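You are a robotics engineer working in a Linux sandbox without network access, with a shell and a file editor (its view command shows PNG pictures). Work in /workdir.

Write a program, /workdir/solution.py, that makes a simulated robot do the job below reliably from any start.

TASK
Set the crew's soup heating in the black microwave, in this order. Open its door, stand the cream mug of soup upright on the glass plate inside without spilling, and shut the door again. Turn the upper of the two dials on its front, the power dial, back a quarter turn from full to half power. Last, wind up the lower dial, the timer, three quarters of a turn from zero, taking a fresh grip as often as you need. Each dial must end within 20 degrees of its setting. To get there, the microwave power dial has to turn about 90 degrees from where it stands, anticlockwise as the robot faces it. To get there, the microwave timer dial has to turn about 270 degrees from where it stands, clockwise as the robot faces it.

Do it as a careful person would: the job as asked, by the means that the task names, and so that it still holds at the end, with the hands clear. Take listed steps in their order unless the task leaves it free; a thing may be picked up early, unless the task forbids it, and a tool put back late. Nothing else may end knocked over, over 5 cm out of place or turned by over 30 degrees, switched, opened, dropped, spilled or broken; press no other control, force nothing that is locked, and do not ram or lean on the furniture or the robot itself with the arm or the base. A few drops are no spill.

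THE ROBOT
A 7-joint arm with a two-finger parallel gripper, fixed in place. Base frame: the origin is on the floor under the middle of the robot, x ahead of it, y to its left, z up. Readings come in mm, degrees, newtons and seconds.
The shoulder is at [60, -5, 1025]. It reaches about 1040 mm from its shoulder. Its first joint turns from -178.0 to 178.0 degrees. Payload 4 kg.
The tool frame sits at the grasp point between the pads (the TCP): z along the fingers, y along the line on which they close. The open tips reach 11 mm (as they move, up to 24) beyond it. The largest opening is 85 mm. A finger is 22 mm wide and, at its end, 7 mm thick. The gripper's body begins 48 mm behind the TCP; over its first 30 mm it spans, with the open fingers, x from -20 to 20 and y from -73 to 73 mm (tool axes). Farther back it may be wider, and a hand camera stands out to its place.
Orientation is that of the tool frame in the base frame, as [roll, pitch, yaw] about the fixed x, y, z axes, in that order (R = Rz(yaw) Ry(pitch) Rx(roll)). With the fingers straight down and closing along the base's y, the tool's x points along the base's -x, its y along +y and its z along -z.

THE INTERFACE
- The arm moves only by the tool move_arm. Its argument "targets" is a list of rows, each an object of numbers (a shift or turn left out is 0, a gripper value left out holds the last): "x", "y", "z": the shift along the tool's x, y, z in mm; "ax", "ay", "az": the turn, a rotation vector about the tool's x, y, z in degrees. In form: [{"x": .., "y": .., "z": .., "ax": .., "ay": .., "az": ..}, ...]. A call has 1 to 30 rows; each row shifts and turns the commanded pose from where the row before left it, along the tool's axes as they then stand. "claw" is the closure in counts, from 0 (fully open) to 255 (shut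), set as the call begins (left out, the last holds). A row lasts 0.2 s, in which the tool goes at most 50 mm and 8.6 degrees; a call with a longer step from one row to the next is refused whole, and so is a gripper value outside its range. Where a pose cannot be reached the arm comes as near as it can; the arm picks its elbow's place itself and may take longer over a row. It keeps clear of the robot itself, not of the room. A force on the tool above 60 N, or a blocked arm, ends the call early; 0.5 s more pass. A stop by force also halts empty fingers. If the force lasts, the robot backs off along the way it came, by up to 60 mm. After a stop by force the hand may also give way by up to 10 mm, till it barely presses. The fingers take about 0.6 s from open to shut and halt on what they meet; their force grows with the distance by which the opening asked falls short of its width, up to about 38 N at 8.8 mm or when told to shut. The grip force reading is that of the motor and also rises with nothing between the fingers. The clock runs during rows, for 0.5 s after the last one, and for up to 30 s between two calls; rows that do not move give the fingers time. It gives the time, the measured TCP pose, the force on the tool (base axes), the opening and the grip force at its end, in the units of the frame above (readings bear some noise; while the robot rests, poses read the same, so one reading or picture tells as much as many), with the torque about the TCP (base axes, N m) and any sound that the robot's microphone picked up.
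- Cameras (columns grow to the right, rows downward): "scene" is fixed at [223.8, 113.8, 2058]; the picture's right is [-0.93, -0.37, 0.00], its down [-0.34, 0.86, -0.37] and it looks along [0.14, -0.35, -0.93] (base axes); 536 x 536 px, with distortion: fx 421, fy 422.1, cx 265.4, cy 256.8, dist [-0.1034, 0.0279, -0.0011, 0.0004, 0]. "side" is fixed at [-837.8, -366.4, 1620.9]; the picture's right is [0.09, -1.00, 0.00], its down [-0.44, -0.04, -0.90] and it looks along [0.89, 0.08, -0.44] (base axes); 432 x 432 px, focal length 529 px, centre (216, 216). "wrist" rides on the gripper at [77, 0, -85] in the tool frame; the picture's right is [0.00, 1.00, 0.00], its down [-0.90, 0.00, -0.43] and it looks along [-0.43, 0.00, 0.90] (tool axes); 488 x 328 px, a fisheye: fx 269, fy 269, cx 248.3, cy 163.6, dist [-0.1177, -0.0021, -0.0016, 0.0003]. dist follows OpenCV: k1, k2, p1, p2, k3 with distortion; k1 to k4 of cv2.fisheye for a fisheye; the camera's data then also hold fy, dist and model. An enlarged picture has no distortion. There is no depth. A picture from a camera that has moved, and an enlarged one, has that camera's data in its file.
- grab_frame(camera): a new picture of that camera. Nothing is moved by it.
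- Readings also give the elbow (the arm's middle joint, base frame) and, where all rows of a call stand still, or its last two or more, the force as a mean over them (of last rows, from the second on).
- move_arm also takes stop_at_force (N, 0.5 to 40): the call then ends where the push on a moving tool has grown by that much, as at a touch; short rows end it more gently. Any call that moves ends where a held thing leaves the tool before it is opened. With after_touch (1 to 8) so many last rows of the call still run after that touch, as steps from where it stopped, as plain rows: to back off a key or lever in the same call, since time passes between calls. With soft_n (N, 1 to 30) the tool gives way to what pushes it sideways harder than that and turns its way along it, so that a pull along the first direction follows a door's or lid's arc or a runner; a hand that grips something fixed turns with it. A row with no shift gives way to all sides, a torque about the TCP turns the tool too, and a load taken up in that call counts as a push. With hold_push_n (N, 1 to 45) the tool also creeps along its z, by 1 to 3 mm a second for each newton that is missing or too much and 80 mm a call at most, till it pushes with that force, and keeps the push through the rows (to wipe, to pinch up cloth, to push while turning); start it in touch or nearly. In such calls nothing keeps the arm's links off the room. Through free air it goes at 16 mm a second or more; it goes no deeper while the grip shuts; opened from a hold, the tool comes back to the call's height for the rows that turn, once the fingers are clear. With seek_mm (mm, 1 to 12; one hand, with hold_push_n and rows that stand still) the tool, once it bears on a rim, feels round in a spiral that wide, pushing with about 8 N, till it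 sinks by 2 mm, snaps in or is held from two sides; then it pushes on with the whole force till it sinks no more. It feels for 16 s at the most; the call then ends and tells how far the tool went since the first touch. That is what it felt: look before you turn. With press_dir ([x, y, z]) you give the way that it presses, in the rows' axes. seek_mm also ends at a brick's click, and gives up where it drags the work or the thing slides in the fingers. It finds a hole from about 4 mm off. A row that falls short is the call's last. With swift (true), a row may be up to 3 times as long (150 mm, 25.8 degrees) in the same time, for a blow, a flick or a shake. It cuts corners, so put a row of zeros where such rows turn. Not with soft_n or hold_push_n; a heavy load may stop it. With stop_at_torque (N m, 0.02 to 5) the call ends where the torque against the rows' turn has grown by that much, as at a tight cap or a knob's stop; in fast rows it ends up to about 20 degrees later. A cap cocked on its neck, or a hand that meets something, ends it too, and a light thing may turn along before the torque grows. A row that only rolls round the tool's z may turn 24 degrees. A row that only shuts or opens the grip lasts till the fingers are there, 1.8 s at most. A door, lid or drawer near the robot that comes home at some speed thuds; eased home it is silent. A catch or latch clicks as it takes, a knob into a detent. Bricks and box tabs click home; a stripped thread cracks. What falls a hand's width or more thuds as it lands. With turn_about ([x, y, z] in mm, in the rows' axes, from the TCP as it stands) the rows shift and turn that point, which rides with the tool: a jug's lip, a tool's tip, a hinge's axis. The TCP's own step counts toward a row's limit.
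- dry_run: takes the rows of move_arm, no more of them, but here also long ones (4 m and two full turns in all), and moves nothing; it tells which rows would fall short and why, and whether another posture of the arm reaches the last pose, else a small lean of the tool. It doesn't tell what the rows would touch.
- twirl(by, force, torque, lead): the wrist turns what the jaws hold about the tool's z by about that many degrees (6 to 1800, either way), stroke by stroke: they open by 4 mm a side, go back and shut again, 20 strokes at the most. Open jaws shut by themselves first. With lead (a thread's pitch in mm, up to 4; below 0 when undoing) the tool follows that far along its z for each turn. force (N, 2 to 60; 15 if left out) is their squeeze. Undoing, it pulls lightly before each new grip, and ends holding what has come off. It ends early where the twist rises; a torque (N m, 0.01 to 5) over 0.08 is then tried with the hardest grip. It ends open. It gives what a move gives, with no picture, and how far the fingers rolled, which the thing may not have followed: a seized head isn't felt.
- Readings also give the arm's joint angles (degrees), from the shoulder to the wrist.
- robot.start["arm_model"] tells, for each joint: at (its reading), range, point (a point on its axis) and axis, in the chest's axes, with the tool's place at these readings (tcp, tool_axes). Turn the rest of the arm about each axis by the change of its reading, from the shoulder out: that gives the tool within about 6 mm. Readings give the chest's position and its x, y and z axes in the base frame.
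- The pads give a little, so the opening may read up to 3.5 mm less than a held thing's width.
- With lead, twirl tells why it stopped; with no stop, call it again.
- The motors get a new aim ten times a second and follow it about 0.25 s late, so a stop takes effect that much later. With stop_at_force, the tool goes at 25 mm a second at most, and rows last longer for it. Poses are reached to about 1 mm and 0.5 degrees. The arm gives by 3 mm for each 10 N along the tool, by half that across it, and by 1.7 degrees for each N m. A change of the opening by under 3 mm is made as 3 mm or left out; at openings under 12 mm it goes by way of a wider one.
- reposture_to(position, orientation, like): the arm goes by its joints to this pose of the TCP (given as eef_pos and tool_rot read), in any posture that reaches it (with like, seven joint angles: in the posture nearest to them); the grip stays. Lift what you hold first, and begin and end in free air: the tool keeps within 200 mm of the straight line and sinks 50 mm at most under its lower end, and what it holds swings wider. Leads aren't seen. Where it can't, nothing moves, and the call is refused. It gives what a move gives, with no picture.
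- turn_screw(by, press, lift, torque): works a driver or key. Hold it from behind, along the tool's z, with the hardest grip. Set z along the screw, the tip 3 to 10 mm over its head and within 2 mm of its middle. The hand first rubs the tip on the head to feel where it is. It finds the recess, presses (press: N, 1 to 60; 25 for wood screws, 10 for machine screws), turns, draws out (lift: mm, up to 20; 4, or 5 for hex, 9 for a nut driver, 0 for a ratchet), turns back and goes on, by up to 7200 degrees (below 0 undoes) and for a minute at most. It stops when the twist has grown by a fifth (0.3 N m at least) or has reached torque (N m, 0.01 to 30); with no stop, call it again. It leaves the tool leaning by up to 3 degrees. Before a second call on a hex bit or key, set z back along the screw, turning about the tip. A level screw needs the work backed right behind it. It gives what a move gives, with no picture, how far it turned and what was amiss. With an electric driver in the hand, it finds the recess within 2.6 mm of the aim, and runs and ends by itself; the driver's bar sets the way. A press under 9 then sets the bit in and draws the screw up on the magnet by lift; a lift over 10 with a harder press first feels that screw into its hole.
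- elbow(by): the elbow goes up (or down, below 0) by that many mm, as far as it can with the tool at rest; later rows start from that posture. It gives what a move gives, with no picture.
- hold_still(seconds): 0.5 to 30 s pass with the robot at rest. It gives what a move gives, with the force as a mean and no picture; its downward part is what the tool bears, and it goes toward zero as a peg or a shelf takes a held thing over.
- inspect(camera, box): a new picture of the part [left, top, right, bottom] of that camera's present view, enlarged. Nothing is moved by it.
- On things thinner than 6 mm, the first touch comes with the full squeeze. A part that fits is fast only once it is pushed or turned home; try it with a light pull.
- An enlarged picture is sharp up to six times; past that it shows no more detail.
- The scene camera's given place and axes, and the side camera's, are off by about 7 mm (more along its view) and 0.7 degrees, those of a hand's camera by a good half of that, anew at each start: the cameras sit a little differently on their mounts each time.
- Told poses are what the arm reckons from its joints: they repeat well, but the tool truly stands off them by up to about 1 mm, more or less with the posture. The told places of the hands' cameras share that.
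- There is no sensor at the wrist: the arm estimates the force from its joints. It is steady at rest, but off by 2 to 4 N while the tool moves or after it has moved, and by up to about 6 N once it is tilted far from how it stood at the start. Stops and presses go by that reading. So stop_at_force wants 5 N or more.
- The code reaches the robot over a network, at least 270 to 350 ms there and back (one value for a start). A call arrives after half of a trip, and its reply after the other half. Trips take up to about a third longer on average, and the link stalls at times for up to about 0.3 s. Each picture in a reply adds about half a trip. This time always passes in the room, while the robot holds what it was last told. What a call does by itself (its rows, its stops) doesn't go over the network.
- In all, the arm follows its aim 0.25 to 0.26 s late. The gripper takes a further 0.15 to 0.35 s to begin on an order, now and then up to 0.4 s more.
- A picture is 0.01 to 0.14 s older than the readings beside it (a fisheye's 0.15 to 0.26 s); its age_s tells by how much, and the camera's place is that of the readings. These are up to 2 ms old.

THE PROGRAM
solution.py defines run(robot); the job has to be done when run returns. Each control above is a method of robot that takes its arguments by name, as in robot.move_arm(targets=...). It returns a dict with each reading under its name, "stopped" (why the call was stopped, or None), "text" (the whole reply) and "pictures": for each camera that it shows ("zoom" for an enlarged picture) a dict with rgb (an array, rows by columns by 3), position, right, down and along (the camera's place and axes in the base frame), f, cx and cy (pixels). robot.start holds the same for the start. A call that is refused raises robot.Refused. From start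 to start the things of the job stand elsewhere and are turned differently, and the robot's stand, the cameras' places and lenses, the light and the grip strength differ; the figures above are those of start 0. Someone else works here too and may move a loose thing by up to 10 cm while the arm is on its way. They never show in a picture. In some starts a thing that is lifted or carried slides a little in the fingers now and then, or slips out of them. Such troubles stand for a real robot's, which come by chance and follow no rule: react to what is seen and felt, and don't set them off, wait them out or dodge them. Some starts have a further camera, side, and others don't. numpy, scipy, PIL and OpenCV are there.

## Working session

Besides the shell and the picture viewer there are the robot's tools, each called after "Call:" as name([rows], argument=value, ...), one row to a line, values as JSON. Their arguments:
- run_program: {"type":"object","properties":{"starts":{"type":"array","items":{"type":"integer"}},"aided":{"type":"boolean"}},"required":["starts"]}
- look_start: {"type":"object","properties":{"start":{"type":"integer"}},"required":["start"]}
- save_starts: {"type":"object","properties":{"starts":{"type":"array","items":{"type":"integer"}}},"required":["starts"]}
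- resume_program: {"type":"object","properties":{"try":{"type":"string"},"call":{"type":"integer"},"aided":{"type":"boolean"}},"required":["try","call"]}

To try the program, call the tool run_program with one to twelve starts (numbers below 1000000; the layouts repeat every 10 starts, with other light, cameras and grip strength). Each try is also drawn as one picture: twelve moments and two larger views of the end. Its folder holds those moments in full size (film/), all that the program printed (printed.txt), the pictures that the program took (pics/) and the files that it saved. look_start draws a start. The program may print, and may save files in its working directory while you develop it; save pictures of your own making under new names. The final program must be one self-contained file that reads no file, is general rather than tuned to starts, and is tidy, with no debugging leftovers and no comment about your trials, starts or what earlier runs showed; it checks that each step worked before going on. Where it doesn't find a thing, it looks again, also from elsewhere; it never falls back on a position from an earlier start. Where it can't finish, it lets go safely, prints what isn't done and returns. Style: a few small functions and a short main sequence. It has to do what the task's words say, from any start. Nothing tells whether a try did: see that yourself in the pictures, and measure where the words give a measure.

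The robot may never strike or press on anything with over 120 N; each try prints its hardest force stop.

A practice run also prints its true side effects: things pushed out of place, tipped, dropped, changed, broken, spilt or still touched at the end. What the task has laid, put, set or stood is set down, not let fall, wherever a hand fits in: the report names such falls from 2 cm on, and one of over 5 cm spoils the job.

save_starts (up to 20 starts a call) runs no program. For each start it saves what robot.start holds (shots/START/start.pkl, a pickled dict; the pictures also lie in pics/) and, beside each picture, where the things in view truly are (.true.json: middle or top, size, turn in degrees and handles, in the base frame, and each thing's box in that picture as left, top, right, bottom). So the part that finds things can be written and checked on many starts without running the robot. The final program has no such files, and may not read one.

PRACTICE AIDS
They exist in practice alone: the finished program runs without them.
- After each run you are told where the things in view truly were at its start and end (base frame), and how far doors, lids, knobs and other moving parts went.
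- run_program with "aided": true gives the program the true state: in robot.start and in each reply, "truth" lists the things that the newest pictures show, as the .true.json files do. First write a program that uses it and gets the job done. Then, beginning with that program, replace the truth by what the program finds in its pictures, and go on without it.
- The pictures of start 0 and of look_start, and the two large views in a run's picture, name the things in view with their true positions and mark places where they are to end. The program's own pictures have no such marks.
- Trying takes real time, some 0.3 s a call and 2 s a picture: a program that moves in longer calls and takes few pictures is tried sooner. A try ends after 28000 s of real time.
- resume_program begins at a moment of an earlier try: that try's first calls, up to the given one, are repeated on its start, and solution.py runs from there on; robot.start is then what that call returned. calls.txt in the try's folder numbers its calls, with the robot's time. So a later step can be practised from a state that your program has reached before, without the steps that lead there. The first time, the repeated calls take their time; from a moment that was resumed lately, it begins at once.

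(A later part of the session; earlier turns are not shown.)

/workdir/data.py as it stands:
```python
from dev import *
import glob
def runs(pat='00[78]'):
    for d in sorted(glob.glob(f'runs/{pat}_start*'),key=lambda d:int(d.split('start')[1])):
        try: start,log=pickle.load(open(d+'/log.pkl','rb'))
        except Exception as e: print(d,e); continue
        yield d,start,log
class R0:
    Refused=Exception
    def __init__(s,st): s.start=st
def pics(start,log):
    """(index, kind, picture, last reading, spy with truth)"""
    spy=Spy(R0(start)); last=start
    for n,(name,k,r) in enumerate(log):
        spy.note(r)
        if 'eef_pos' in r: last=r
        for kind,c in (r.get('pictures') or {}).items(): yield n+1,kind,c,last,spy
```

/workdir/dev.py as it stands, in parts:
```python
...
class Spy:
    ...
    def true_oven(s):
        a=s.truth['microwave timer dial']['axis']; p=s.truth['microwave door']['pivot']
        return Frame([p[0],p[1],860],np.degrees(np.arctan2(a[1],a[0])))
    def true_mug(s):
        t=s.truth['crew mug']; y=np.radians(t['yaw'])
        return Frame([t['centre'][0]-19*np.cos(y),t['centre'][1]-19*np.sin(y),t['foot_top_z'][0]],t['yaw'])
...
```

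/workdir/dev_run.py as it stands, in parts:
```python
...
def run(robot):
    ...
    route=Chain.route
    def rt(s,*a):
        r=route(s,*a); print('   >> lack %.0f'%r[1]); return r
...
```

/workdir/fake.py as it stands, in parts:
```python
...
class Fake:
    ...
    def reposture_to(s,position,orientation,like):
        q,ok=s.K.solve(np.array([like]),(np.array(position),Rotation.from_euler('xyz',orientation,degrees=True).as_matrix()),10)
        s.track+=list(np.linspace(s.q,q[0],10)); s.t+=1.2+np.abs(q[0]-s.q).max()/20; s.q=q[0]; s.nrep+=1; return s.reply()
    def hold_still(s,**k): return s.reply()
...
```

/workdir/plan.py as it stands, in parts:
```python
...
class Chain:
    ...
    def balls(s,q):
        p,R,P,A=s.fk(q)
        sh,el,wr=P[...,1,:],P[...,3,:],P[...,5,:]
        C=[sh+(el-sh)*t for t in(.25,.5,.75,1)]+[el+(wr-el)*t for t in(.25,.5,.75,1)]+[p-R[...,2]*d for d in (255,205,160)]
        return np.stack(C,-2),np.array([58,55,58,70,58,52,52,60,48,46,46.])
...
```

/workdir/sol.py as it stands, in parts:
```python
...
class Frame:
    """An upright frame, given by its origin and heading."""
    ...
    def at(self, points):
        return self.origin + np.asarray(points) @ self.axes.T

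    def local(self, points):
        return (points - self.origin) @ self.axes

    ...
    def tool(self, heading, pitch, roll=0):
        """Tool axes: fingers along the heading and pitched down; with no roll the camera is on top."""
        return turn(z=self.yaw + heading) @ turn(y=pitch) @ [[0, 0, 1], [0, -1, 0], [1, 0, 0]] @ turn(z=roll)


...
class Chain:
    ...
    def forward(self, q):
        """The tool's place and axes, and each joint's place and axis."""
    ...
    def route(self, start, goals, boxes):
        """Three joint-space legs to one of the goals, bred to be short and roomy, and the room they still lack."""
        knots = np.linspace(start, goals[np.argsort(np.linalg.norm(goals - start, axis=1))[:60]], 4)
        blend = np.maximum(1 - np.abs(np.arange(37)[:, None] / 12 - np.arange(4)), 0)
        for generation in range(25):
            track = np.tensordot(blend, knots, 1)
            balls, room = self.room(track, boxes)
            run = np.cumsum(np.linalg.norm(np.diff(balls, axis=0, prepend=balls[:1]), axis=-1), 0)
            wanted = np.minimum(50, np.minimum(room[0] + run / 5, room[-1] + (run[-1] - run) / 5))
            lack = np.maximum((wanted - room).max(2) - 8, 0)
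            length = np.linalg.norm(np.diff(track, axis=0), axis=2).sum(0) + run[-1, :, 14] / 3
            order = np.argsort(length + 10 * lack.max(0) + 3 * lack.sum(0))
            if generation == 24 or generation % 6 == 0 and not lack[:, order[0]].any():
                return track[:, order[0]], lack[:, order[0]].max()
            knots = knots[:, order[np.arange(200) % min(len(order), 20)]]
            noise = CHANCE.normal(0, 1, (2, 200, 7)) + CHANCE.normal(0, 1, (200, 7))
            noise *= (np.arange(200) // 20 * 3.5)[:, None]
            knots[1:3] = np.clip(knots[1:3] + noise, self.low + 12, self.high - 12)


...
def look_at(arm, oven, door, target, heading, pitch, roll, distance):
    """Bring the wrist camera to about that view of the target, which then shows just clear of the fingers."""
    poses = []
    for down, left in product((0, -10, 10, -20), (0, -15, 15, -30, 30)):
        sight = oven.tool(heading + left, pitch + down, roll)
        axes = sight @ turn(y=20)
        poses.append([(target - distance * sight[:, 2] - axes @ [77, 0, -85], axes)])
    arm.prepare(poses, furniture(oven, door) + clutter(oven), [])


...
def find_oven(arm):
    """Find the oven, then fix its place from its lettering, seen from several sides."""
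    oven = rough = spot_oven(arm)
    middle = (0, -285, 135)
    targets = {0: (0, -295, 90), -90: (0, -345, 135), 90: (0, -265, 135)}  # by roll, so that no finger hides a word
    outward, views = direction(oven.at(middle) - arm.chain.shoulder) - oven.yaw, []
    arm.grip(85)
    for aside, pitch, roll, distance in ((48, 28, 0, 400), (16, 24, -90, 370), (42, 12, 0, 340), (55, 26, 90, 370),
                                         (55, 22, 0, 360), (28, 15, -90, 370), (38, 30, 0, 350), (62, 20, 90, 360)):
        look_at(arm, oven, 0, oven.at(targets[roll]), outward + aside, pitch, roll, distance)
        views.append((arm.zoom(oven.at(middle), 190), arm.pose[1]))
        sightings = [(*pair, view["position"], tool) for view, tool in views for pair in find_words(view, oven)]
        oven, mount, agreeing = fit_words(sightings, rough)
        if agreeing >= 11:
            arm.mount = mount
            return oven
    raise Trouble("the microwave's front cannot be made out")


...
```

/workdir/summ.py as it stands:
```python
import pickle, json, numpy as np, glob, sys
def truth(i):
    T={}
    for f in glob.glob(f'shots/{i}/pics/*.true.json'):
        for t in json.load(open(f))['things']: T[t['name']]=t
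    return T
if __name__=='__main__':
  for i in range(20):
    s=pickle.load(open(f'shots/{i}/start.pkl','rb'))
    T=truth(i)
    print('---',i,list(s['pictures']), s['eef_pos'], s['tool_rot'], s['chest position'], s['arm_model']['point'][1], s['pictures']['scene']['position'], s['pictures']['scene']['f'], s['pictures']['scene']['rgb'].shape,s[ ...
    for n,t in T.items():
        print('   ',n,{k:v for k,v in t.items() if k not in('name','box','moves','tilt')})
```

```bash
cd /workdir && export OMP_NUM_THREADS=1 && python - <<'E'
s=open('sol.py').read()
def rep(a,b):
    global s
    assert s.count(a)==1,(s.count(a),a)
    s=s.replace(a,b)
rep('''            lack = np.maximum((wanted - room).max(2) - 8, 0)
''','''            upturn = balls[..., 14:16, 2].mean(-1) - balls[..., 10, 2]  # the robot refuses to lead with its wrist down
            lack = np.maximum(np.maximum((wanted - room).max(2), upturn) - 8, 0)
''')
rep('''    for down, left in product((0, -10, 10, -20), (0, -15, 15, -30, 30)):
        sight = oven.tool(heading + left, pitch + down, roll)
''','''    for down, left in product((0, -10, 10, -20), (0, -15, 15, -30, 30)):
        sight = oven.tool(heading + left, max(pitch + down, 20), roll)
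''')
rep('''((48, 28, 0, 400), (16, 24, -90, 370), (42, 12, 0, 340), (55, 26, 90, 370),
                                         (55, 22, 0, 360), (28, 15, -90, 370), (38, 30, 0, 350), (62, 20, 90, 360)):''',
'''((50, 30, 0, 400), (16, 24, -90, 370), (38, 20, 0, 340), (55, 26, 90, 370),
                                         (55, 22, 0, 360), (28, 20, -90, 370), (38, 30, 0, 350), (62, 20, 90, 360)):''')
open('sol.py','w').write(s)
s=open('fake.py').read()
s=s.replace("        s.track+=list(np.linspace(s.q,q[0],10))","        up=s.K.forward(np.linspace(s.q,q[0],10))[1][:,2,2].max()\n        if up>.09: print('UPTURN %.0f'%np.degrees(np.arcsin(up)))\n        s.track+=list(np.linspace(s.q,q[0],10))")
open('fake.py','w').write(s)
E
python t12.py 0 1 2 3 4 > /tmp/a.txt & python t12.py 5 6 7 8 9; wait; cat /tmp/a.txt
cat > t41.py <<'E'
from data import *
from fake import Fake
import re
for d,start,log in runs(sys.argv[1]):
    true=Spy(Fake(int(d.split('start')[1])%10)).true_oven(); T=open(d+'/out.txt').read()
    m=re.search(r'find_oven \(array\(\[([^\]]*)\]\), np.float64\(([^)]*)\)',T)
    if not m: continue
    o=Frame(np.array(m.group(1).split(','),float),float(m.group(2)))
    g=lambda pat:re.findall(pat,T)
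    print(d[-3:],'dial',true.local(o.at((0,-401,150)))-[0,-401,150],'hinge',true.local(o.origin)[:2],'views',len(g('fit_words')),'top',g(r'float32\(([\d.]{4})')[0],'rim',*g(r"fit_rim .*'([\d.]+)'"),'h',*g(r"fit_handle .*'([\d.]+)'"),'mark',min(g(r'fit_mark \S+ (\S+)') or ['-']),'lack',max(map(int,g(r'lack (\d+)'))),'ref',len(g('REFUSED')),'Fmax',round(max(np.linalg.norm(r['contact_force']) for n,k,r in log if 'contact_force' in r)))
E
python t41.py 012
```

```text
5 t 234 rep 30 cpu 11  0/52. 0/62. 0/53. 0/51. 0/36. 0/51. 3/47. 0/31. 0/36. 0/25. 0/25. ['The soup is heating.'] [90, 270] False q4 121 maxz 1261
6 t 232 rep 28 cpu 11  0/50. 0/58. 0/55. 0/53. 0/35. 0/53. 1/31. 0/32. 0/35. 0/21. 0/21. ['The soup is heating.'] [90, 270] False q4 119 maxz 1312
7 t 244 rep 25 cpu 10  0/51. 0/51. 0/66. 0/63. 0/37. 0/51. 5/43. 0/32. 0/43. 0/25. 0/25. ['The soup is heating.'] [90, 270] False q4 133 maxz 1354
8 t 216 rep 22 cpu 9  0/51. 0/51. 0/55. 0/52. 0/36. 0/52. 3/43. 0/32. 0/37. 0/20. 0/22. ['The soup is heating.'] [90, 270] False q4 116 maxz 1469
9 t 271 rep 29 cpu 12  0/54. 0/50. 0/53. 0/50. 0/35. 0/50. 5/32. 0/31. 0/38. 0/36. 0/21. 0/25. ['The soup is heating.'] [90, 270] False q4 133 maxz 1388
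0 t 209 rep 22 cpu 6  0/51. 0/50. 0/51. 0/51. 0/35. 0/51. 0/29. 0/38. 0/43. 0/23. 0/23. ['The soup is heating.'] [90, 270] False q4 133 maxz 1326
1 t 242 rep 24 cpu 7  0/51. 0/50. 0/52. 0/55. 0/35. 0/50. 0/44. 0/32. 0/36. 0/21. 0/20. ['The soup is heating.'] [90, 270] False q4 130 maxz 1368
2 t 231 rep 28 cpu 10  0/51. 0/54. 0/52. 0/50. 0/35. 6/31. 3/35. 0/31. 0/38. 0/21. 0/21. ['The soup is heating.'] [90, 270] False q4 119 maxz 1432
3 t 224 rep 27 cpu 8  0/53. 0/50. 0/51. 0/50. 0/35. 0/53. 0/29. 0/38. 0/37. 0/25. 0/20. ['The soup is heating.'] [90, 270] False q4 130 maxz 1388
4 t 268 rep 27 cpu 19  0/50. 0/52. 0/51. 0/50. 0/37. 0/50. 18/46. 0/34. 0/38. 0/41. 0/25. 0/22. ['The soup is heating.'] [90, 270] False q4 130 maxz 1377
t40 dial [-0.4 -0.5 -0.4] hinge [-0.1 -0.5] views 4 top 0.84 rim 1.18 1.11 0.82 1.06 1.03 0.79 0.50 h 0.83 0.90 0.91 0.43 mark 0.09 lack 0 ref 1 Fmax 16
t41 dial [-0.1 -1.  -0.3] hinge [ 0.7 -1. ] views 4 top 0.82 rim 1.22 1.16 0.92 1.13 1.06 0.80 0.49 h 0.94 0.89 0.94 0.48 mark 0.10 lack 0 ref 0 Fmax 27
t42 dial [-0.8 -0.9  0.9] hinge [ 0.1 -0.9] views 4 top 0.85 rim 1.05 1.23 0.98 1.15 0.97 0.79 0.51 h 0.88 0.84 0.85 0.50 mark 0.10 lack 0 ref 4 Fmax 18
t43 dial [-0.4  0.2 -0.3] hinge [-1.1  0.2] views 4 top 0.83 rim 1.15 1.16 0.80 1.10 0.95 0.78 0.50 h 0.84 0.89 0.88 0.50 mark 0.09 lack 0 ref 1 Fmax 18
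t44 dial [-1.5 -1.1  0.3] hinge [-0.1 -1.1] views 4 top 0.88 rim 1.20 1.20 1.01 1.18 1.16 0.85 1.18 1.01 0.80 0.52 h 0.89 0.86 0.84 0.86 0.89 0.63 mark 0.11 lack 0 ref 5 Fmax 21
t45 dial [-1.1  0.5  1. ] hinge [-1.4  0.5] views 4 top 0.84 rim 1.16 1.19 0.93 1.15 1.01 0.80 0.46 h 0.90 0.89 0.88 0.58 mark 0.11 lack 0 ref 1 Fmax 17
t46 dial [-0.7 -0.3 -0.3] hinge [-1.3 -0.3] views 4 top 0.81 rim 1.17 1.18 0.95 1.13 0.96 0.79 0.54 h 0.89 0.88 0.90 0.46 mark 0.10 lack 0 ref 4 Fmax 23
t48 dial [0.4 0.4 0.1] hinge [-0.5  0.4] views 4 top 0.84 rim 1.15 1.21 0.96 1.16 1.05 0.79 0.51 h 0.93 0.85 0.90 0.61 mark 0.12 lack 0 ref 4 Fmax 23
t49 dial [-0.5  0.6  0.1] hinge [-1.3  0.6] views 4 top 0.92 rim 1.10 1.21 0.93 1.16 1.19 0.86 1.18 0.96 0.78 0.54 h 0.87 0.90 0.95 0.96 0.88 0.24 mark 0.11 lack 0 ref 1 Fmax 18
```

```bash
cd /workdir && export OMP_NUM_THREADS=1 && cat > t42.py <<'E'
from data import *
from fake import Fake
import re
for pat in sys.argv[1:]:
  for d,start,log in runs(pat):
    f=Spy(Fake(int(d.split('start')[1])%10)); o=f.true_oven(); m=o.local(f.true_mug().origin); T=open(d+'/out.txt').read()
    r=[np.array(x.split(','),float) for x in re.findall(r'fit_rim \(array\(\[([^\]]*)\]',T)]
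    print(d[-2:],[int(np.linalg.norm((x-m)[:2])) for x in r[:2]],end=' | ')
E
python t42.py 009 010 012; cp dev_run.py solution.py; sed -i 's/def rt(s,\*a):/def rt(s,*a):/' dev_run.py
```

```text
20 [1, 2] | 22 [413, 2] | 24 [0, 0] | 29 [0, 1] | 31 [728, 743] | 33 [542, 552] | 35 [502, 615] | 36 [572, 606] | 37 [] | 38 [506, 529] | 40 [0, 0] | 41 [1, 1] | 42 [1, 0] | 43 [2, 4] | 44 [1, 1] | 45 [0, 2] | 46 [0, 1] | 47 [] | 48 [0, 1] | 49 [1, 3] | 
```

Call:
run_program(starts=[50,51,52,53,54,55,56,57,58,59])

```text
start 50: the program ran to its end; ended at 242 s after 117 calls; force stops 0; side effects: none; picture: runs/013_start50/film.png
truly, at the start (base frame, mm): microwave door middle [363.0, -511.0, 1001.0], turned to 0.0 degrees (shut 0.0, open 100.0); crew mug middle [794.0, 20.0, 907.0], turned 37.0 degrees; microwave plate top [474.0, -634.0, 912.0], turned -135.0 degrees; microwave power dial middle [182.0, -653.0, 1054.0], turned to 180.0 degrees (shut 0.0, open 180.0); microwave timer dial middle [182.0, -653.0, 957.0], turned to 0.0 degrees (shut 0.0, open 300.0); lunch box lid middle [582.0, -270.0, 927.0], turned to -0.0 degrees (shut 0.0, open 105.0); lunch box middle [580.0, -269.0, 881.0], turned 53.0 degrees
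truly, at the end (base frame, mm): microwave door middle [363.0, -511.0, 1001.0], turned to -0.0 degrees (shut 0.0, open 100.0); crew mug middle [469.0, -639.0, 959.0], turned 174.0 degrees; microwave power dial middle [182.0, -653.0, 1054.0], turned to 89.2 degrees (shut 0.0, open 180.0); microwave timer dial middle [182.0, -653.0, 957.0], turned to 269.5 degrees (shut 0.0, open 300.0); glue dish middle [-71.0, -806.0, 873.0], turned 45.0 degrees; microwave turntable middle [474.0, -634.0, 908.0], turned to 917.7 degrees (shut 0.0, open 90.0); crew towel middle [438.0, -665.0, 1133.0], its own corners [[452.0, -765.0, 1131.0], [456.0, -761.0, 1133.0], [453.0, -758.0, 1134.0], [448.0, -759.0, 1136.0]], 27% lying open; air compressor drain valve middle [-99.0, -940.0, 945.0], turned to 0.0 degrees (shut 0.0, open 80.0)
truly, parts that move: microwave door turns from 0 (shut) to 100 (open) degrees: 0 at the start, 0 to 78.2 on the way, -0 at the end; microwave power dial turns from 0 (shut) to 180 (open) degrees: 180 at the start, 89.1 to 180 on the way, 89.2 at the end; microwave timer dial turns from 0 (shut) to 300 (open) degrees: 0 at the start, 0 to 269.9 on the way, 269.5 at the end; lunch box lid turns from 0 (shut) to 105 (open) degrees: -0 at the start, -0 to -0 on the way, -0 at the end; air clamp air valve turns from 0 (shut) to 50 (open) degrees: -0 at the start, -0 to -0 on the way, -0 at the end; microwave turntable turns from 0 (shut) to 90 (open) degrees: 0 at the start, 0 to 917.7 on the way, 917.7 at the end; kettle switch turns from 0 (shut) to 14 (open) degrees: 0 at the start, 0 to 0 on the way, 0 at the end; kettle lid turns from 0 (shut) to 82 (open) degrees: -0 at the start, -0 to -0 on the way, -0 at the end
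The soup is heating.

start 51: the program ran to its end; ended at 276 s after 120 calls; force stops 0; side effects: none; picture: runs/013_start51/film.png
truly, at the start (base frame, mm): microwave door middle [363.0, -511.0, 1001.0], turned to 0.0 degrees (shut 0.0, open 100.0); crew mug middle [824.0, 61.0, 907.0], turned 43.0 degrees; microwave power dial middle [182.0, -653.0, 1054.0], turned to 180.0 degrees (shut 0.0, open 180.0); microwave timer dial middle [182.0, -653.0, 957.0], turned to 0.0 degrees (shut 0.0, open 300.0)
truly, at the end (base frame, mm): microwave door middle [363.0, -511.0, 1001.0], turned to -0.0 degrees (shut 0.0, open 100.0); crew mug middle [469.0, -640.0, 959.0], turned -159.0 degrees; microwave power dial middle [182.0, -653.0, 1054.0], turned to 89.3 degrees (shut 0.0, open 180.0); microwave timer dial middle [182.0, -653.0, 957.0], turned to 269.3 degrees (shut 0.0, open 300.0); glue dish middle [-71.0, -806.0, 873.0], turned 45.0 degrees; crew towel middle [438.0, -665.0, 1133.0], its own corners [[452.0, -765.0, 1131.0], [456.0, -761.0, 1133.0], [453.0, -758.0, 1134.0], [448.0, -759.0, 1136.0]], 27% lying open; air compressor drain valve middle [-99.0, -940.0, 945.0], turned to 0.0 degrees (shut 0.0, open 80.0)
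truly, parts that move: microwave door turns from 0 (shut) to 100 (open) degrees: 0 at the start, 0 to 77.9 on the way, -0 at the end; microwave power dial turns from 0 (shut) to 180 (open) degrees: 180 at the start, 89.3 to 180 on the way, 89.3 at the end; microwave timer dial turns from 0 (shut) to 300 (open) degrees: 0 at the start, 0 to 269.7 on the way, 269.3 at the end; air clamp air valve turns from 0 (shut) to 50 (open) degrees: -0 at the start, -0 to -0 on the way, -0 at the end; microwave turntable turns from 0 (shut) to 90 (open) degrees: 0 at the start, 0 to 937.2 on the way, 937.2 at the end; lunch box lid turns from 0 (shut) to 105 (open) degrees: -0 at the start, -0 to -0 on the way, -0 at the end; kettle switch turns from 0 (shut) to 14 (open) degrees: 0 at the start, 0 to 0 on the way, 0 at the end; radio tuning knob turns from 0 (shut) to 270 (open) degrees: 0 at the start, 0 to 0 on the way, 0 at the end
The soup is heating.

start 52: the program ran to its end; ended at 257 s after 122 calls; force stops 0; side effects: none; picture: runs/013_start52/film.png
truly, at the start (base frame, mm): microwave door middle [568.0, -404.0, 1001.0], turned to 0.0 degrees (shut 0.0, open 100.0); crew mug middle [798.0, 191.0, 907.0], turned -9.0 degrees; microwave power dial middle [541.0, -633.0, 1054.0], turned to 180.0 degrees (shut 0.0, open 180.0); microwave timer dial middle [541.0, -633.0, 957.0], turned to 0.0 degrees (shut 0.0, open 300.0)
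truly, at the end (base frame, mm): microwave door middle [568.0, -404.0, 1001.0], turned to -0.0 degrees (shut 0.0, open 100.0); crew mug middle [728.0, -417.0, 959.0], turned -154.0 degrees; microwave power dial middle [541.0, -633.0, 1054.0], turned to 89.1 degrees (shut 0.0, open 180.0); microwave timer dial middle [541.0, -633.0, 957.0], turned to 269.5 degrees (shut 0.0, open 300.0); glue dish middle [470.0, -920.0, 873.0], turned 90.0 degrees; microwave turntable middle [734.0, -412.0, 908.0], turned to 919.4 degrees (shut 0.0, open 90.0); crew towel middle [730.0, -460.0, 1133.0], its own corners [[810.0, -521.0, 1131.0], [811.0, -515.0, 1133.0], [807.0, -515.0, 1134.0], [804.0, -519.0, 1136.0]], 27% lying open; air compressor drain valve middle [545.0, -1035.0, 945.0], turned to 0.0 degrees (shut 0.0, open 80.0)
truly, parts that move: microwave door turns from 0 (shut) to 100 (open) degrees: 0 at the start, 0 to 77.9 on the way, -0 at the end; microwave power dial turns from 0 (shut) to 180 (open) degrees: 180 at the start, 89.1 to 180 on the way, 89.1 at the end; microwave timer dial turns from 0 (shut) to 300 (open) degrees: 0 at the start, 0 to 269.9 on the way, 269.5 at the end; microwave turntable turns from 0 (shut) to 90 (open) degrees: 0 at the start, 0 to 919.4 on the way, 919.4 at the end; lunch box lid turns from 0 (shut) to 105 (open) degrees: -0 at the start, -0 to -0 on the way, -0 at the end; kettle switch turns from 0 (shut) to 14 (open) degrees: 0 at the start, 0 to 0 on the way, 0 at the end; kettle lid turns from 0 (shut) to 82 (open) degrees: -0 at the start, -0 to -0 on the way, -0 at the end; radio tuning knob turns from 0 (shut) to 270 (open) degrees: 0 at the start, 0 to 0 on the way, 0 at the end
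The soup is heating.

start 53: the program ran to its end; ended at 254 s after 120 calls; force stops 0; side effects: none; picture: runs/013_start53/film.png
truly, at the start (base frame, mm): microwave door middle [363.0, -511.0, 1001.0], turned to 0.0 degrees (shut 0.0, open 100.0); crew mug middle [696.0, -93.0, 907.0], turned 3.0 degrees; microwave power dial middle [182.0, -653.0, 1054.0], turned to 180.0 degrees (shut 0.0, open 180.0); microwave timer dial middle [182.0, -653.0, 957.0], turned to 0.0 degrees (shut 0.0, open 300.0); lunch box lid middle [582.0, -270.0, 927.0], turned to -0.0 degrees (shut 0.0, open 105.0); lunch box middle [580.0, -269.0, 881.0], turned 53.0 degrees
truly, at the end (base frame, mm): microwave door middle [363.0, -511.0, 1001.0], turned to 0.0 degrees (shut 0.0, open 100.0); crew mug middle [475.0, -640.0, 959.0], turned -112.0 degrees; microwave power dial middle [182.0, -653.0, 1054.0], turned to 89.4 degrees (shut 0.0, open 180.0); microwave timer dial middle [182.0, -653.0, 957.0], turned to 268.9 degrees (shut 0.0, open 300.0); glue dish middle [-71.0, -806.0, 873.0], turned 45.0 degrees; crew towel middle [438.0, -665.0, 1133.0], its own corners [[452.0, -765.0, 1131.0], [456.0, -761.0, 1133.0], [453.0, -758.0, 1134.0], [448.0, -759.0, 1136.0]], 27% lying open; air compressor drain valve middle [-99.0, -940.0, 945.0], turned to 0.0 degrees (shut 0.0, open 80.0)
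truly, parts that move: microwave door turns from 0 (shut) to 100 (open) degrees: 0 at the start, 0 to 77.8 on the way, 0 at the end; microwave power dial turns from 0 (shut) to 180 (open) degrees: 180 at the start, 88.9 to 180 on the way, 89.4 at the end; microwave timer dial turns from 0 (shut) to 300 (open) degrees: 0 at the start, 0 to 269.4 on the way, 268.9 at the end; lunch box lid turns from 0 (shut) to 105 (open) degrees: -0 at the start, -0 to -0 on the way, -0 at the end; air clamp air valve turns from 0 (shut) to 50 (open) degrees: -0 at the start, -0 to -0 on the way, -0 at the end; microwave turntable turns from 0 (shut) to 90 (open) degrees: 0 at the start, 0 to 995.9 on the way, 995.9 at the end; kettle switch turns from 0 (shut) to 14 (open) degrees: 0 at the start, 0 to 0 on the way, 0 at the end; kettle lid turns from 0 (shut) to 82 (open) degrees: -0 at the start, -0 to -0 on the way, -0 at the end
The soup is heating.

start 54: the program ran to its end; ended at 304 s after 141 calls; force stops 0; side effects: none; picture: runs/013_start54/film.png
truly, at the start (base frame, mm): microwave door middle [364.0, -510.0, 1001.0], turned to 0.0 degrees (shut 0.0, open 100.0); crew mug middle [841.0, -163.0, 907.0], turned 146.0 degrees; microwave power dial middle [182.0, -653.0, 1054.0], turned to 180.0 degrees (shut 0.0, open 180.0); microwave timer dial middle [182.0, -653.0, 957.0], turned to 0.0 degrees (shut 0.0, open 300.0)
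truly, at the end (base frame, mm): microwave door middle [364.0, -510.0, 1001.0], turned to 0.0 degrees (shut 0.0, open 100.0); crew mug middle [471.0, -647.0, 959.0], turned -155.0 degrees; microwave power dial middle [182.0, -653.0, 1054.0], turned to 89.1 degrees (shut 0.0, open 180.0); microwave timer dial middle [182.0, -653.0, 957.0], turned to 269.5 degrees (shut 0.0, open 300.0); glue dish middle [-71.0, -806.0, 873.0], turned 45.0 degrees; crew towel middle [438.0, -665.0, 1133.0], its own corners [[452.0, -765.0, 1131.0], [456.0, -761.0, 1133.0], [453.0, -758.0, 1134.0], [448.0, -759.0, 1136.0]], 27% lying open; air compressor drain valve middle [-99.0, -940.0, 945.0], turned to 0.0 degrees (shut 0.0, open 80.0)
truly, parts that move: microwave door turns from 0 (shut) to 100 (open) degrees: 0 at the start, 0 to 77.7 on the way, 0 at the end; microwave power dial turns from 0 (shut) to 180 (open) degrees: 180 at the start, 89.1 to 180 on the way, 89.1 at the end; microwave timer dial turns from 0 (shut) to 300 (open) degrees: 0 at the start, 0 to 269.9 on the way, 269.5 at the end; air clamp air valve turns from 0 (shut) to 50 (open) degrees: -0 at the start, -0 to -0 on the way, -0 at the end; microwave turntable turns from 0 (shut) to 90 (open) degrees: 0 at the start, 0 to 916.1 on the way, 916.1 at the end; lunch box lid turns from 0 (shut) to 105 (open) degrees: -0 at the start, -0 to -0 on the way, -0 at the end; kettle switch turns from 0 (shut) to 14 (open) degrees: 0 at the start, 0 to 0 on the way, 0 at the end; kettle lid turns from 0 (shut) to 82 (open) degrees: -0 at the start, -0 to -0 on the way, -0 at the end
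The soup is heating.

start 55: the program ran to its end; ended at 379 s after 185 calls; force stops 0; side effects: none; picture: runs/013_start55/film.png
truly, at the start (base frame, mm): microwave door middle [568.0, -354.0, 1001.0], turned to 0.0 degrees (shut 0.0, open 100.0); crew mug middle [580.0, 179.0, 907.0], turned 90.0 degrees; microwave power dial middle [540.0, -583.0, 1054.0], turned to 180.0 degrees (shut 0.0, open 180.0); microwave timer dial middle [540.0, -583.0, 957.0], turned to 0.0 degrees (shut 0.0, open 300.0)
truly, at the end (base frame, mm): microwave door middle [568.0, -354.0, 1001.0], turned to -0.0 degrees (shut 0.0, open 100.0); crew mug middle [733.0, -370.0, 959.0], turned -121.0 degrees; microwave power dial middle [540.0, -583.0, 1054.0], turned to 90.1 degrees (shut 0.0, open 180.0); microwave timer dial middle [540.0, -583.0, 957.0], turned to 269.5 degrees (shut 0.0, open 300.0); glue dish middle [470.0, -870.0, 873.0], turned 90.0 degrees; microwave turntable middle [733.0, -362.0, 908.0], turned to 952.1 degrees (shut 0.0, open 90.0); crew towel middle [730.0, -410.0, 1133.0], its own corners [[810.0, -471.0, 1131.0], [811.0, -466.0, 1133.0], [807.0, -466.0, 1134.0], [803.0, -469.0, 1136.0]], 27% lying open
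truly, parts that move: microwave door turns from 0 (shut) to 100 (open) degrees: 0 at the start, 0 to 77.6 on the way, -0 at the end; microwave power dial turns from 0 (shut) to 180 (open) degrees: 180 at the start, 89.9 to 180 on the way, 90.1 at the end; microwave timer dial turns from 0 (shut) to 300 (open) degrees: 0 at the start, 0 to 269.9 on the way, 269.5 at the end; microwave turntable turns from 0 (shut) to 90 (open) degrees: 0 at the start, 0 to 952.1 on the way, 952.1 at the end; lunch box lid turns from 0 (shut) to 105 (open) degrees: -0 at the start, -0 to -0 on the way, -0 at the end; kettle switch turns from 0 (shut) to 14 (open) degrees: 0 at the start, 0 to 0 on the way, 0 at the end; kettle lid turns from 0 (shut) to 82 (open) degrees: -0 at the start, -0 to -0 on the way, -0 at the end; radio tuning knob turns from 0 (shut) to 270 (open) degrees: 0 at the start, 0 to 0 on the way, 0 at the end
Trying again: the arm was stopped on its way.
Trying again: the arm was stopped on its way.
The soup is heating.

start 56: the program ran to its end; ended at 270 s after 124 calls; force stops 0; side effects: none; picture: runs/013_start56/film.png
truly, at the start (base frame, mm): microwave door middle [568.0, -404.0, 1001.0], turned to 0.0 degrees (shut 0.0, open 100.0); crew mug middle [582.0, 192.0, 907.0], turned 176.0 degrees; microwave power dial middle [541.0, -633.0, 1054.0], turned to 180.0 degrees (shut 0.0, open 180.0); microwave timer dial middle [541.0, -633.0, 957.0], turned to 0.0 degrees (shut 0.0, open 300.0)
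truly, at the end (base frame, mm): microwave door middle [568.0, -404.0, 1001.0], turned to 0.0 degrees (shut 0.0, open 100.0); crew mug middle [746.0, -423.0, 959.0], turned -79.0 degrees; microwave power dial middle [541.0, -633.0, 1054.0], turned to 89.5 degrees (shut 0.0, open 180.0); microwave timer dial middle [541.0, -633.0, 957.0], turned to 270.6 degrees (shut 0.0, open 300.0); glue dish middle [470.0, -920.0, 873.0], turned 90.0 degrees; microwave turntable middle [734.0, -412.0, 908.0], turned to 938.6 degrees (shut 0.0, open 90.0); crew towel middle [730.0, -460.0, 1133.0], its own corners [[810.0, -521.0, 1131.0], [811.0, -515.0, 1133.0], [807.0, -515.0, 1134.0], [804.0, -519.0, 1136.0]], 27% lying open
truly, parts that move: microwave door turns from 0 (shut) to 100 (open) degrees: 0 at the start, 0 to 78.1 on the way, 0 at the end; microwave power dial turns from 0 (shut) to 180 (open) degrees: 180 at the start, 89.5 to 180 on the way, 89.5 at the end; microwave timer dial turns from 0 (shut) to 300 (open) degrees: 0 at the start, 0 to 270.9 on the way, 270.6 at the end; microwave turntable turns from 0 (shut) to 90 (open) degrees: 0 at the start, 0 to 938.6 on the way, 938.6 at the end; lunch box lid turns from 0 (shut) to 105 (open) degrees: -0 at the start, -0 to -0 on the way, -0 at the end; kettle switch turns from 0 (shut) to 14 (open) degrees: 0 at the start, 0 to 0 on the way, 0 at the end; kettle lid turns from 0 (shut) to 82 (open) degrees: -0 at the start, -0 to -0 on the way, -0 at the end; radio tuning knob turns from 0 (shut) to 270 (open) degrees: 0 at the start, 0 to 0 on the way, 0 at the end
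The soup is heating.

start 57: the program ran to its end; ended at 291 s after 125 calls; force stops 0; side effects: none; picture: runs/013_start57/film.png
truly, at the start (base frame, mm): microwave door middle [363.0, -511.0, 1001.0], turned to 0.0 degrees (shut 0.0, open 100.0); crew mug middle [784.0, -140.0, 907.0], turned -43.0 degrees; microwave power dial middle [182.0, -653.0, 1054.0], turned to 180.0 degrees (shut 0.0, open 180.0); microwave timer dial middle [182.0, -653.0, 957.0], turned to 0.0 degrees (shut 0.0, open 300.0); crew towel middle [438.0, -665.0, 1133.0], its own corners [[452.0, -765.0, 1131.0], [456.0, -761.0, 1133.0], [453.0, -758.0, 1134.0], [448.0, -759.0, 1136.0]], 27% lying open
truly, at the end (base frame, mm): microwave door middle [363.0, -511.0, 1001.0], turned to 0.0 degrees (shut 0.0, open 100.0); crew mug middle [471.0, -631.0, 959.0], turned 155.0 degrees; microwave power dial middle [182.0, -653.0, 1054.0], turned to 89.8 degrees (shut 0.0, open 180.0); microwave timer dial middle [182.0, -653.0, 957.0], turned to 269.5 degrees (shut 0.0, open 300.0); glue dish middle [-71.0, -806.0, 873.0], turned 45.0 degrees; microwave turntable middle [474.0, -634.0, 908.0], turned to 923.7 degrees (shut 0.0, open 90.0); crew towel middle [438.0, -665.0, 1133.0], its own corners [[452.0, -765.0, 1131.0], [456.0, -761.0, 1133.0], [453.0, -758.0, 1134.0], [448.0, -759.0, 1136.0]], 27% lying open; air compressor drain valve middle [-99.0, -940.0, 945.0], turned to 0.0 degrees (shut 0.0, open 80.0)
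truly, parts that move: microwave door turns from 0 (shut) to 100 (open) degrees: 0 at the start, 0 to 78.7 on the way, 0 at the end; microwave power dial turns from 0 (shut) to 180 (open) degrees: 180 at the start, 89.6 to 180 on the way, 89.8 at the end; microwave timer dial turns from 0 (shut) to 300 (open) degrees: 0 at the start, 0 to 269.9 on the way, 269.5 at the end; microwave turntable turns from 0 (shut) to 90 (open) degrees: 0 at the start, 0 to 923.7 on the way, 923.7 at the end; lunch box lid turns from 0 (shut) to 105 (open) degrees: -0 at the start, -0 to -0 on the way, -0 at the end; air clamp air valve turns from 0 (shut) to 50 (open) degrees: -0 at the start, -0 to -0 on the way, -0 at the end; kettle switch turns from 0 (shut) to 14 (open) degrees: 0 at the start, 0 to 0 on the way, 0 at the end; kettle lid turns from 0 (shut) to 82 (open) degrees: -0 at the start, -0 to -0 on the way, -0 at the end
The soup is heating.

start 58: the program ran to its end; ended at 240 s after 118 calls; force stops 0; side effects: none; picture: runs/013_start58/film.png
truly, at the start (base frame, mm): microwave door middle [618.0, -354.0, 1001.0], turned to 0.0 degrees (shut 0.0, open 100.0); crew mug middle [634.0, 177.0, 907.0], turned 91.0 degrees; microwave power dial middle [591.0, -583.0, 1054.0], turned to 180.0 degrees (shut 0.0, open 180.0); microwave timer dial middle [591.0, -583.0, 957.0], turned to 0.0 degrees (shut 0.0, open 300.0); lunch box lid middle [603.0, -29.0, 927.0], turned to -0.0 degrees (shut 0.0, open 105.0); lunch box middle [600.0, -30.0, 881.0], turned 98.0 degrees
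truly, at the end (base frame, mm): microwave door middle [618.0, -354.0, 1001.0], turned to 0.0 degrees (shut 0.0, open 100.0); crew mug middle [783.0, -369.0, 959.0], turned -127.0 degrees; microwave power dial middle [591.0, -583.0, 1054.0], turned to 89.6 degrees (shut 0.0, open 180.0); microwave timer dial middle [591.0, -583.0, 957.0], turned to 268.9 degrees (shut 0.0, open 300.0); glue dish middle [520.0, -870.0, 873.0], turned 90.0 degrees; crew towel middle [780.0, -410.0, 1133.0], its own corners [[860.0, -471.0, 1131.0], [861.0, -465.0, 1133.0], [857.0, -465.0, 1134.0], [854.0, -469.0, 1136.0]], 27% lying open; air compressor drain valve middle [595.0, -985.0, 945.0], turned to 0.0 degrees (shut 0.0, open 80.0)
truly, parts that move: microwave door turns from 0 (shut) to 100 (open) degrees: 0 at the start, 0 to 78.2 on the way, 0 at the end; microwave power dial turns from 0 (shut) to 180 (open) degrees: 180 at the start, 89.6 to 180 on the way, 89.6 at the end; microwave timer dial turns from 0 (shut) to 300 (open) degrees: 0 at the start, 0 to 269.2 on the way, 268.9 at the end; lunch box lid turns from 0 (shut) to 105 (open) degrees: -0 at the start, -0 to -0 on the way, -0 at the end; microwave turntable turns from 0 (shut) to 90 (open) degrees: 0 at the start, 0 to 930.9 on the way, 930.9 at the end; kettle switch turns from 0 (shut) to 14 (open) degrees: 0 at the start, 0 to 0 on the way, 0 at the end; kettle lid turns from 0 (shut) to 82 (open) degrees: -0 at the start, -0 to -0 on the way, -0 at the end; air compressor drain valve turns from 0 (shut) to 80 (open) degrees: 0 at the start, 0 to 0 on the way, 0 at the end
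The soup is heating.

start 59: the program ran to its end; ended at 325 s after 151 calls; force stops 0; side effects: none; picture: runs/013_start59/film.png
truly, at the start (base frame, mm): microwave door middle [364.0, -510.0, 1001.0], turned to 0.0 degrees (shut 0.0, open 100.0); crew mug middle [807.0, 43.0, 907.0], turned -145.0 degrees; microwave power dial middle [182.0, -653.0, 1054.0], turned to 180.0 degrees (shut 0.0, open 180.0); microwave timer dial middle [182.0, -653.0, 957.0], turned to 0.0 degrees (shut 0.0, open 300.0)
truly, at the end (base frame, mm): microwave door middle [364.0, -510.0, 1001.0], turned to -0.0 degrees (shut 0.0, open 100.0); crew mug middle [475.0, -649.0, 959.0], turned -141.0 degrees; microwave power dial middle [182.0, -653.0, 1054.0], turned to 89.0 degrees (shut 0.0, open 180.0); microwave timer dial middle [182.0, -653.0, 957.0], turned to 268.7 degrees (shut 0.0, open 300.0); glue dish middle [-71.0, -806.0, 873.0], turned 45.0 degrees; crew towel middle [438.0, -665.0, 1133.0], its own corners [[452.0, -765.0, 1131.0], [456.0, -761.0, 1133.0], [453.0, -758.0, 1134.0], [448.0, -759.0, 1136.0]], 27% lying open; air compressor drain valve middle [-99.0, -940.0, 945.0], turned to 0.0 degrees (shut 0.0, open 80.0)
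truly, parts that move: microwave door turns from 0 (shut) to 100 (open) degrees: 0 at the start, 0 to 78.2 on the way, -0 at the end; microwave power dial turns from 0 (shut) to 180 (open) degrees: 180 at the start, 89 to 180 on the way, 89 at the end; microwave timer dial turns from 0 (shut) to 300 (open) degrees: 0 at the start, 0 to 269.1 on the way, 268.7 at the end; microwave turntable turns from 0 (shut) to 90 (open) degrees: 0 at the start, -0.1 to 926.9 on the way, 926.9 at the end; air compressor drain valve turns from 0 (shut) to 80 (open) degrees: 0 at the start, 0 to 0 on the way, 0 at the end; lunch box lid turns from 0 (shut) to 105 (open) degrees: -0 at the start, -0 to -0 on the way, -0 at the end; kettle switch turns from 0 (shut) to 14 (open) degrees: 0 at the start, 0 to 0 on the way, 0 at the end; radio tuning knob turns from 0 (shut) to 270 (open) degrees: 0 at the start, 0 to 0 on the way, 0 at the end
The soup is heating.
```

```bash
cd /workdir && export OMP_NUM_THREADS=1; cp sol.py sol_v4.py; python t41.py 013; python t42.py 013; echo; grep -n -B7 "Trying again" runs/013_start55/out.txt | sed 's/ q \[[^]]*\]//; s/ M \[[^]]*\]//' | cut -c1-220; grep "fit_rim" runs/013_start55/out.txt
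```

```text
t50 dial [-0.1 -0.4  0.3] hinge [-0.4 -0.4] views 4 top 0.89 rim 1.21 1.18 0.83 1.15 1.04 0.79 0.50 h 0.75 0.88 0.90 0.46 mark 0.11 lack 0 ref 0 Fmax 18
t51 dial [ 0.6 -0.8  0. ] hinge [ 0.5 -0.8] views 4 top 0.82 rim 1.15 1.19 0.95 1.17 0.99 0.80 0.51 h 0.93 0.87 0.89 0.55 mark 0.09 lack 0 ref 0 Fmax 17
t52 dial [-2.3 -0.4 -0.1] hinge [-2.  -0.4] views 4 top 0.94 rim 1.02 1.20 1.01 1.12 0.98 0.80 0.47 h 0.88 0.85 0.88 0.45 mark 0.10 lack 0 ref 0 Fmax 14
t53 dial [-1.4 -0.1  0.4] hinge [-0.8 -0.1] views 4 top 0.73 rim 1.13 1.15 0.81 1.09 1.02 0.79 0.50 h 0.85 0.91 0.92 0.47 mark 0.09 lack 0 ref 0 Fmax 15
t54 dial [-0.8 -0.4 -0.5] hinge [-0.9 -0.4] views 4 top 0.82 rim 1.14 1.18 1.02 1.18 1.14 0.88 1.16 0.95 0.79 0.55 h 0.85 0.81 0.91 0.84 0.89 0.25 mark 0.08 lack 0 ref 0 Fmax 19
t55 dial [-1.2 -0.5 -0.1] hinge [-1.6 -0.5] views 4 top 0.86 rim 1.14 1.14 0.83 1.09 1.00 0.96 1.14 1.12 0.88 1.10 1.12 0.98 1.06 1.00 0.79 0.49 h 0.87 0.86 0.93 0.45 0.61 0.90 0.54 0.42 0.95 0.87 0.90 0.55 mark 0.11 lack 0 ref 0 Fmax 21
t56 dial [-0.7 -0.2  0.7] hinge [ 0.2 -0.2] views 4 top 0.91 rim 1.17 1.19 0.96 1.16 0.94 0.80 0.54 h 0.83 0.85 0.90 0.62 mark 0.10 lack 0 ref 0 Fmax 23
t57 dial [-0.3 -0.4  0. ] hinge [-0.4 -0.4] views 4 top 0.85 rim 1.21 1.18 0.92 1.11 1.07 0.80 0.49 h 0.83 0.83 0.91 0.42 mark 0.10 lack 0 ref 0 Fmax 12
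t58 dial [-0.5 -1.6  0.8] hinge [-0.5 -1.6] views 4 top 0.84 rim 1.21 1.20 0.95 1.15 1.05 0.81 0.51 h 0.94 0.85 0.93 0.63 mark 0.12 lack 0 ref 0 Fmax 18
t59 dial [-0.8  0.6 -0.8] hinge [0.5 0.6] views 5 top 0.77 rim 1.12 1.18 0.89 1.13 1.19 0.79 1.18 1.02 0.86 0.52 h 0.92 0.85 0.85 0.87 0.91 0.39 mark 0.12 lack 0 ref 0 Fmax 36
50 [1, 2] | 51 [1, 2] | 52 [1, 1] | 53 [0, 2] | 54 [1, 1] | 55 [1, 3] | 56 [1, 0] | 57 [1, 2] | 58 [1, 3] | 59 [3, 2] | 
76- 61 move t132 {'targets': 5} [-124.7 -249.    51.4] F [-0.9 -2.1  4.1] op 85.1 []
77- 62 move t135 {'targets': 14, 'stop_at_force': 8} [ -57.6 -230.8   46.8] F [-0.9 -1.4  1.6] op 85.1 []
78- 63 move t137 {'targets': 1, 'claw': 255} [ -57.3 -230.4   47.3] F [ 0.5 -0.4  3. ] op 77.5 ['mean force: [-0.16, -0.64, 2.2]']
79- 64 move t140 {'targets': 6} [ -57.3 -231.3  123.8] F [-0.4 -2.3  2.3] op 61.2 ['stopped in row 6: the held thing left the tool; the commanded pose is now the measured one']
80- 65 move t142 {'targets': 1, 'claw': 0} [ -57.3 -231.1  123.9] F [ 0.4 -2.7  3.3] op 85.1 ['mean force: [-0.08, -2.45, 2.75]']
81- 66 move t144 {'targets': 7} [-120.3 -248.4  129.6] F [ 1.8 -0.5  4.7] op 85.1 []
82- 67 move t146 {'targets': 4} [-124.7 -249.6  130.6] F [-0.8 -0.5  1.9] op 85.1 []
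83:Trying again: the arm was stopped on its way.
--
100- 82 move t169 {'targets': 5} [-141.1 -258.3   51.9] F [-0.3 -1.8  1.9] op 85.1 []
101- 83 move t172 {'targets': 14, 'stop_at_force': 8} [ -73.6 -239.6   46.6] F [-0.9 -2.1  1.2] op 85.1 []
102- 84 move t174 {'targets': 1, 'claw': 255} [ -73.9 -240.1   46.8] F [ 1.3 -1.4  3.5] op 78.1 ['mean force: [0.63, -1.37, 2.95]']
103- 85 move t176 {'targets': 6} [ -74.1 -240.4  124.4] F [-0.8 -2.2  3.8] op 16.7 ['stopped in row 6: the held thing left the tool; the commanded pose is now the measured one']
104- 86 move t178 {'targets': 1, 'claw': 0} [ -74.  -240.2  124.5] F [-0.3 -1.   4.3] op 85.1 ['mean force: [-0.33, -1.03, 4.38]']
105- 87 move t180 {'targets': 7} [-136.9 -257.6  129.8] F [-0.1 -2.3  2.4] op 85.1 []
106- 88 move t182 {'targets': 4} [-141.7 -258.8  130.5] F [-0.3 -1.1  3.3] op 85.1 []
107:Trying again: the arm was stopped on its way.
   >> fit_rim (array([ 27.4, 342.3,  95. ]), '1.14')
   >> fit_rim (array([ 29., 342.,  95.]), '1.14')
   >> fit_rim (array([ 31.6, 341.4, 136. ]), '0.83')
   >> fit_rim (array([ -56.1, -231.2,   95. ]), '1.09')
   >> fit_rim (array([ -57.4, -231. ,   95. ]), '1.00')
   >> fit_rim (array([ -73.1, -240.1,   95. ]), '0.96')
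   >> fit_rim (array([ -73.2, -239. ,   95. ]), '1.14')
   >> fit_rim (array([ -74.4, -240.5,   95. ]), '1.12')
   >> fit_rim (array([ -79.3, -241.5,   95. ]), '0.88')
   >> fit_rim (array([ -79.2, -240.6,   95. ]), '1.10')
   >> fit_rim (array([ -78.1, -241.4,   95. ]), '1.12')
   >> fit_rim (array([ -77.3, -244.8,  140.6]), '0.98')
   >> fit_rim (array([ -55.7, -231.8,   95. ]), '1.06')
   >> fit_rim (array([ -57.1, -231.8,   95. ]), '1.00')
   >> fit_rim (array([ -57.4, -234.6,  174.4]), '0.79')
   >> fit_rim (array([ 170.9, -180.8,  147. ]), '0.49')
```

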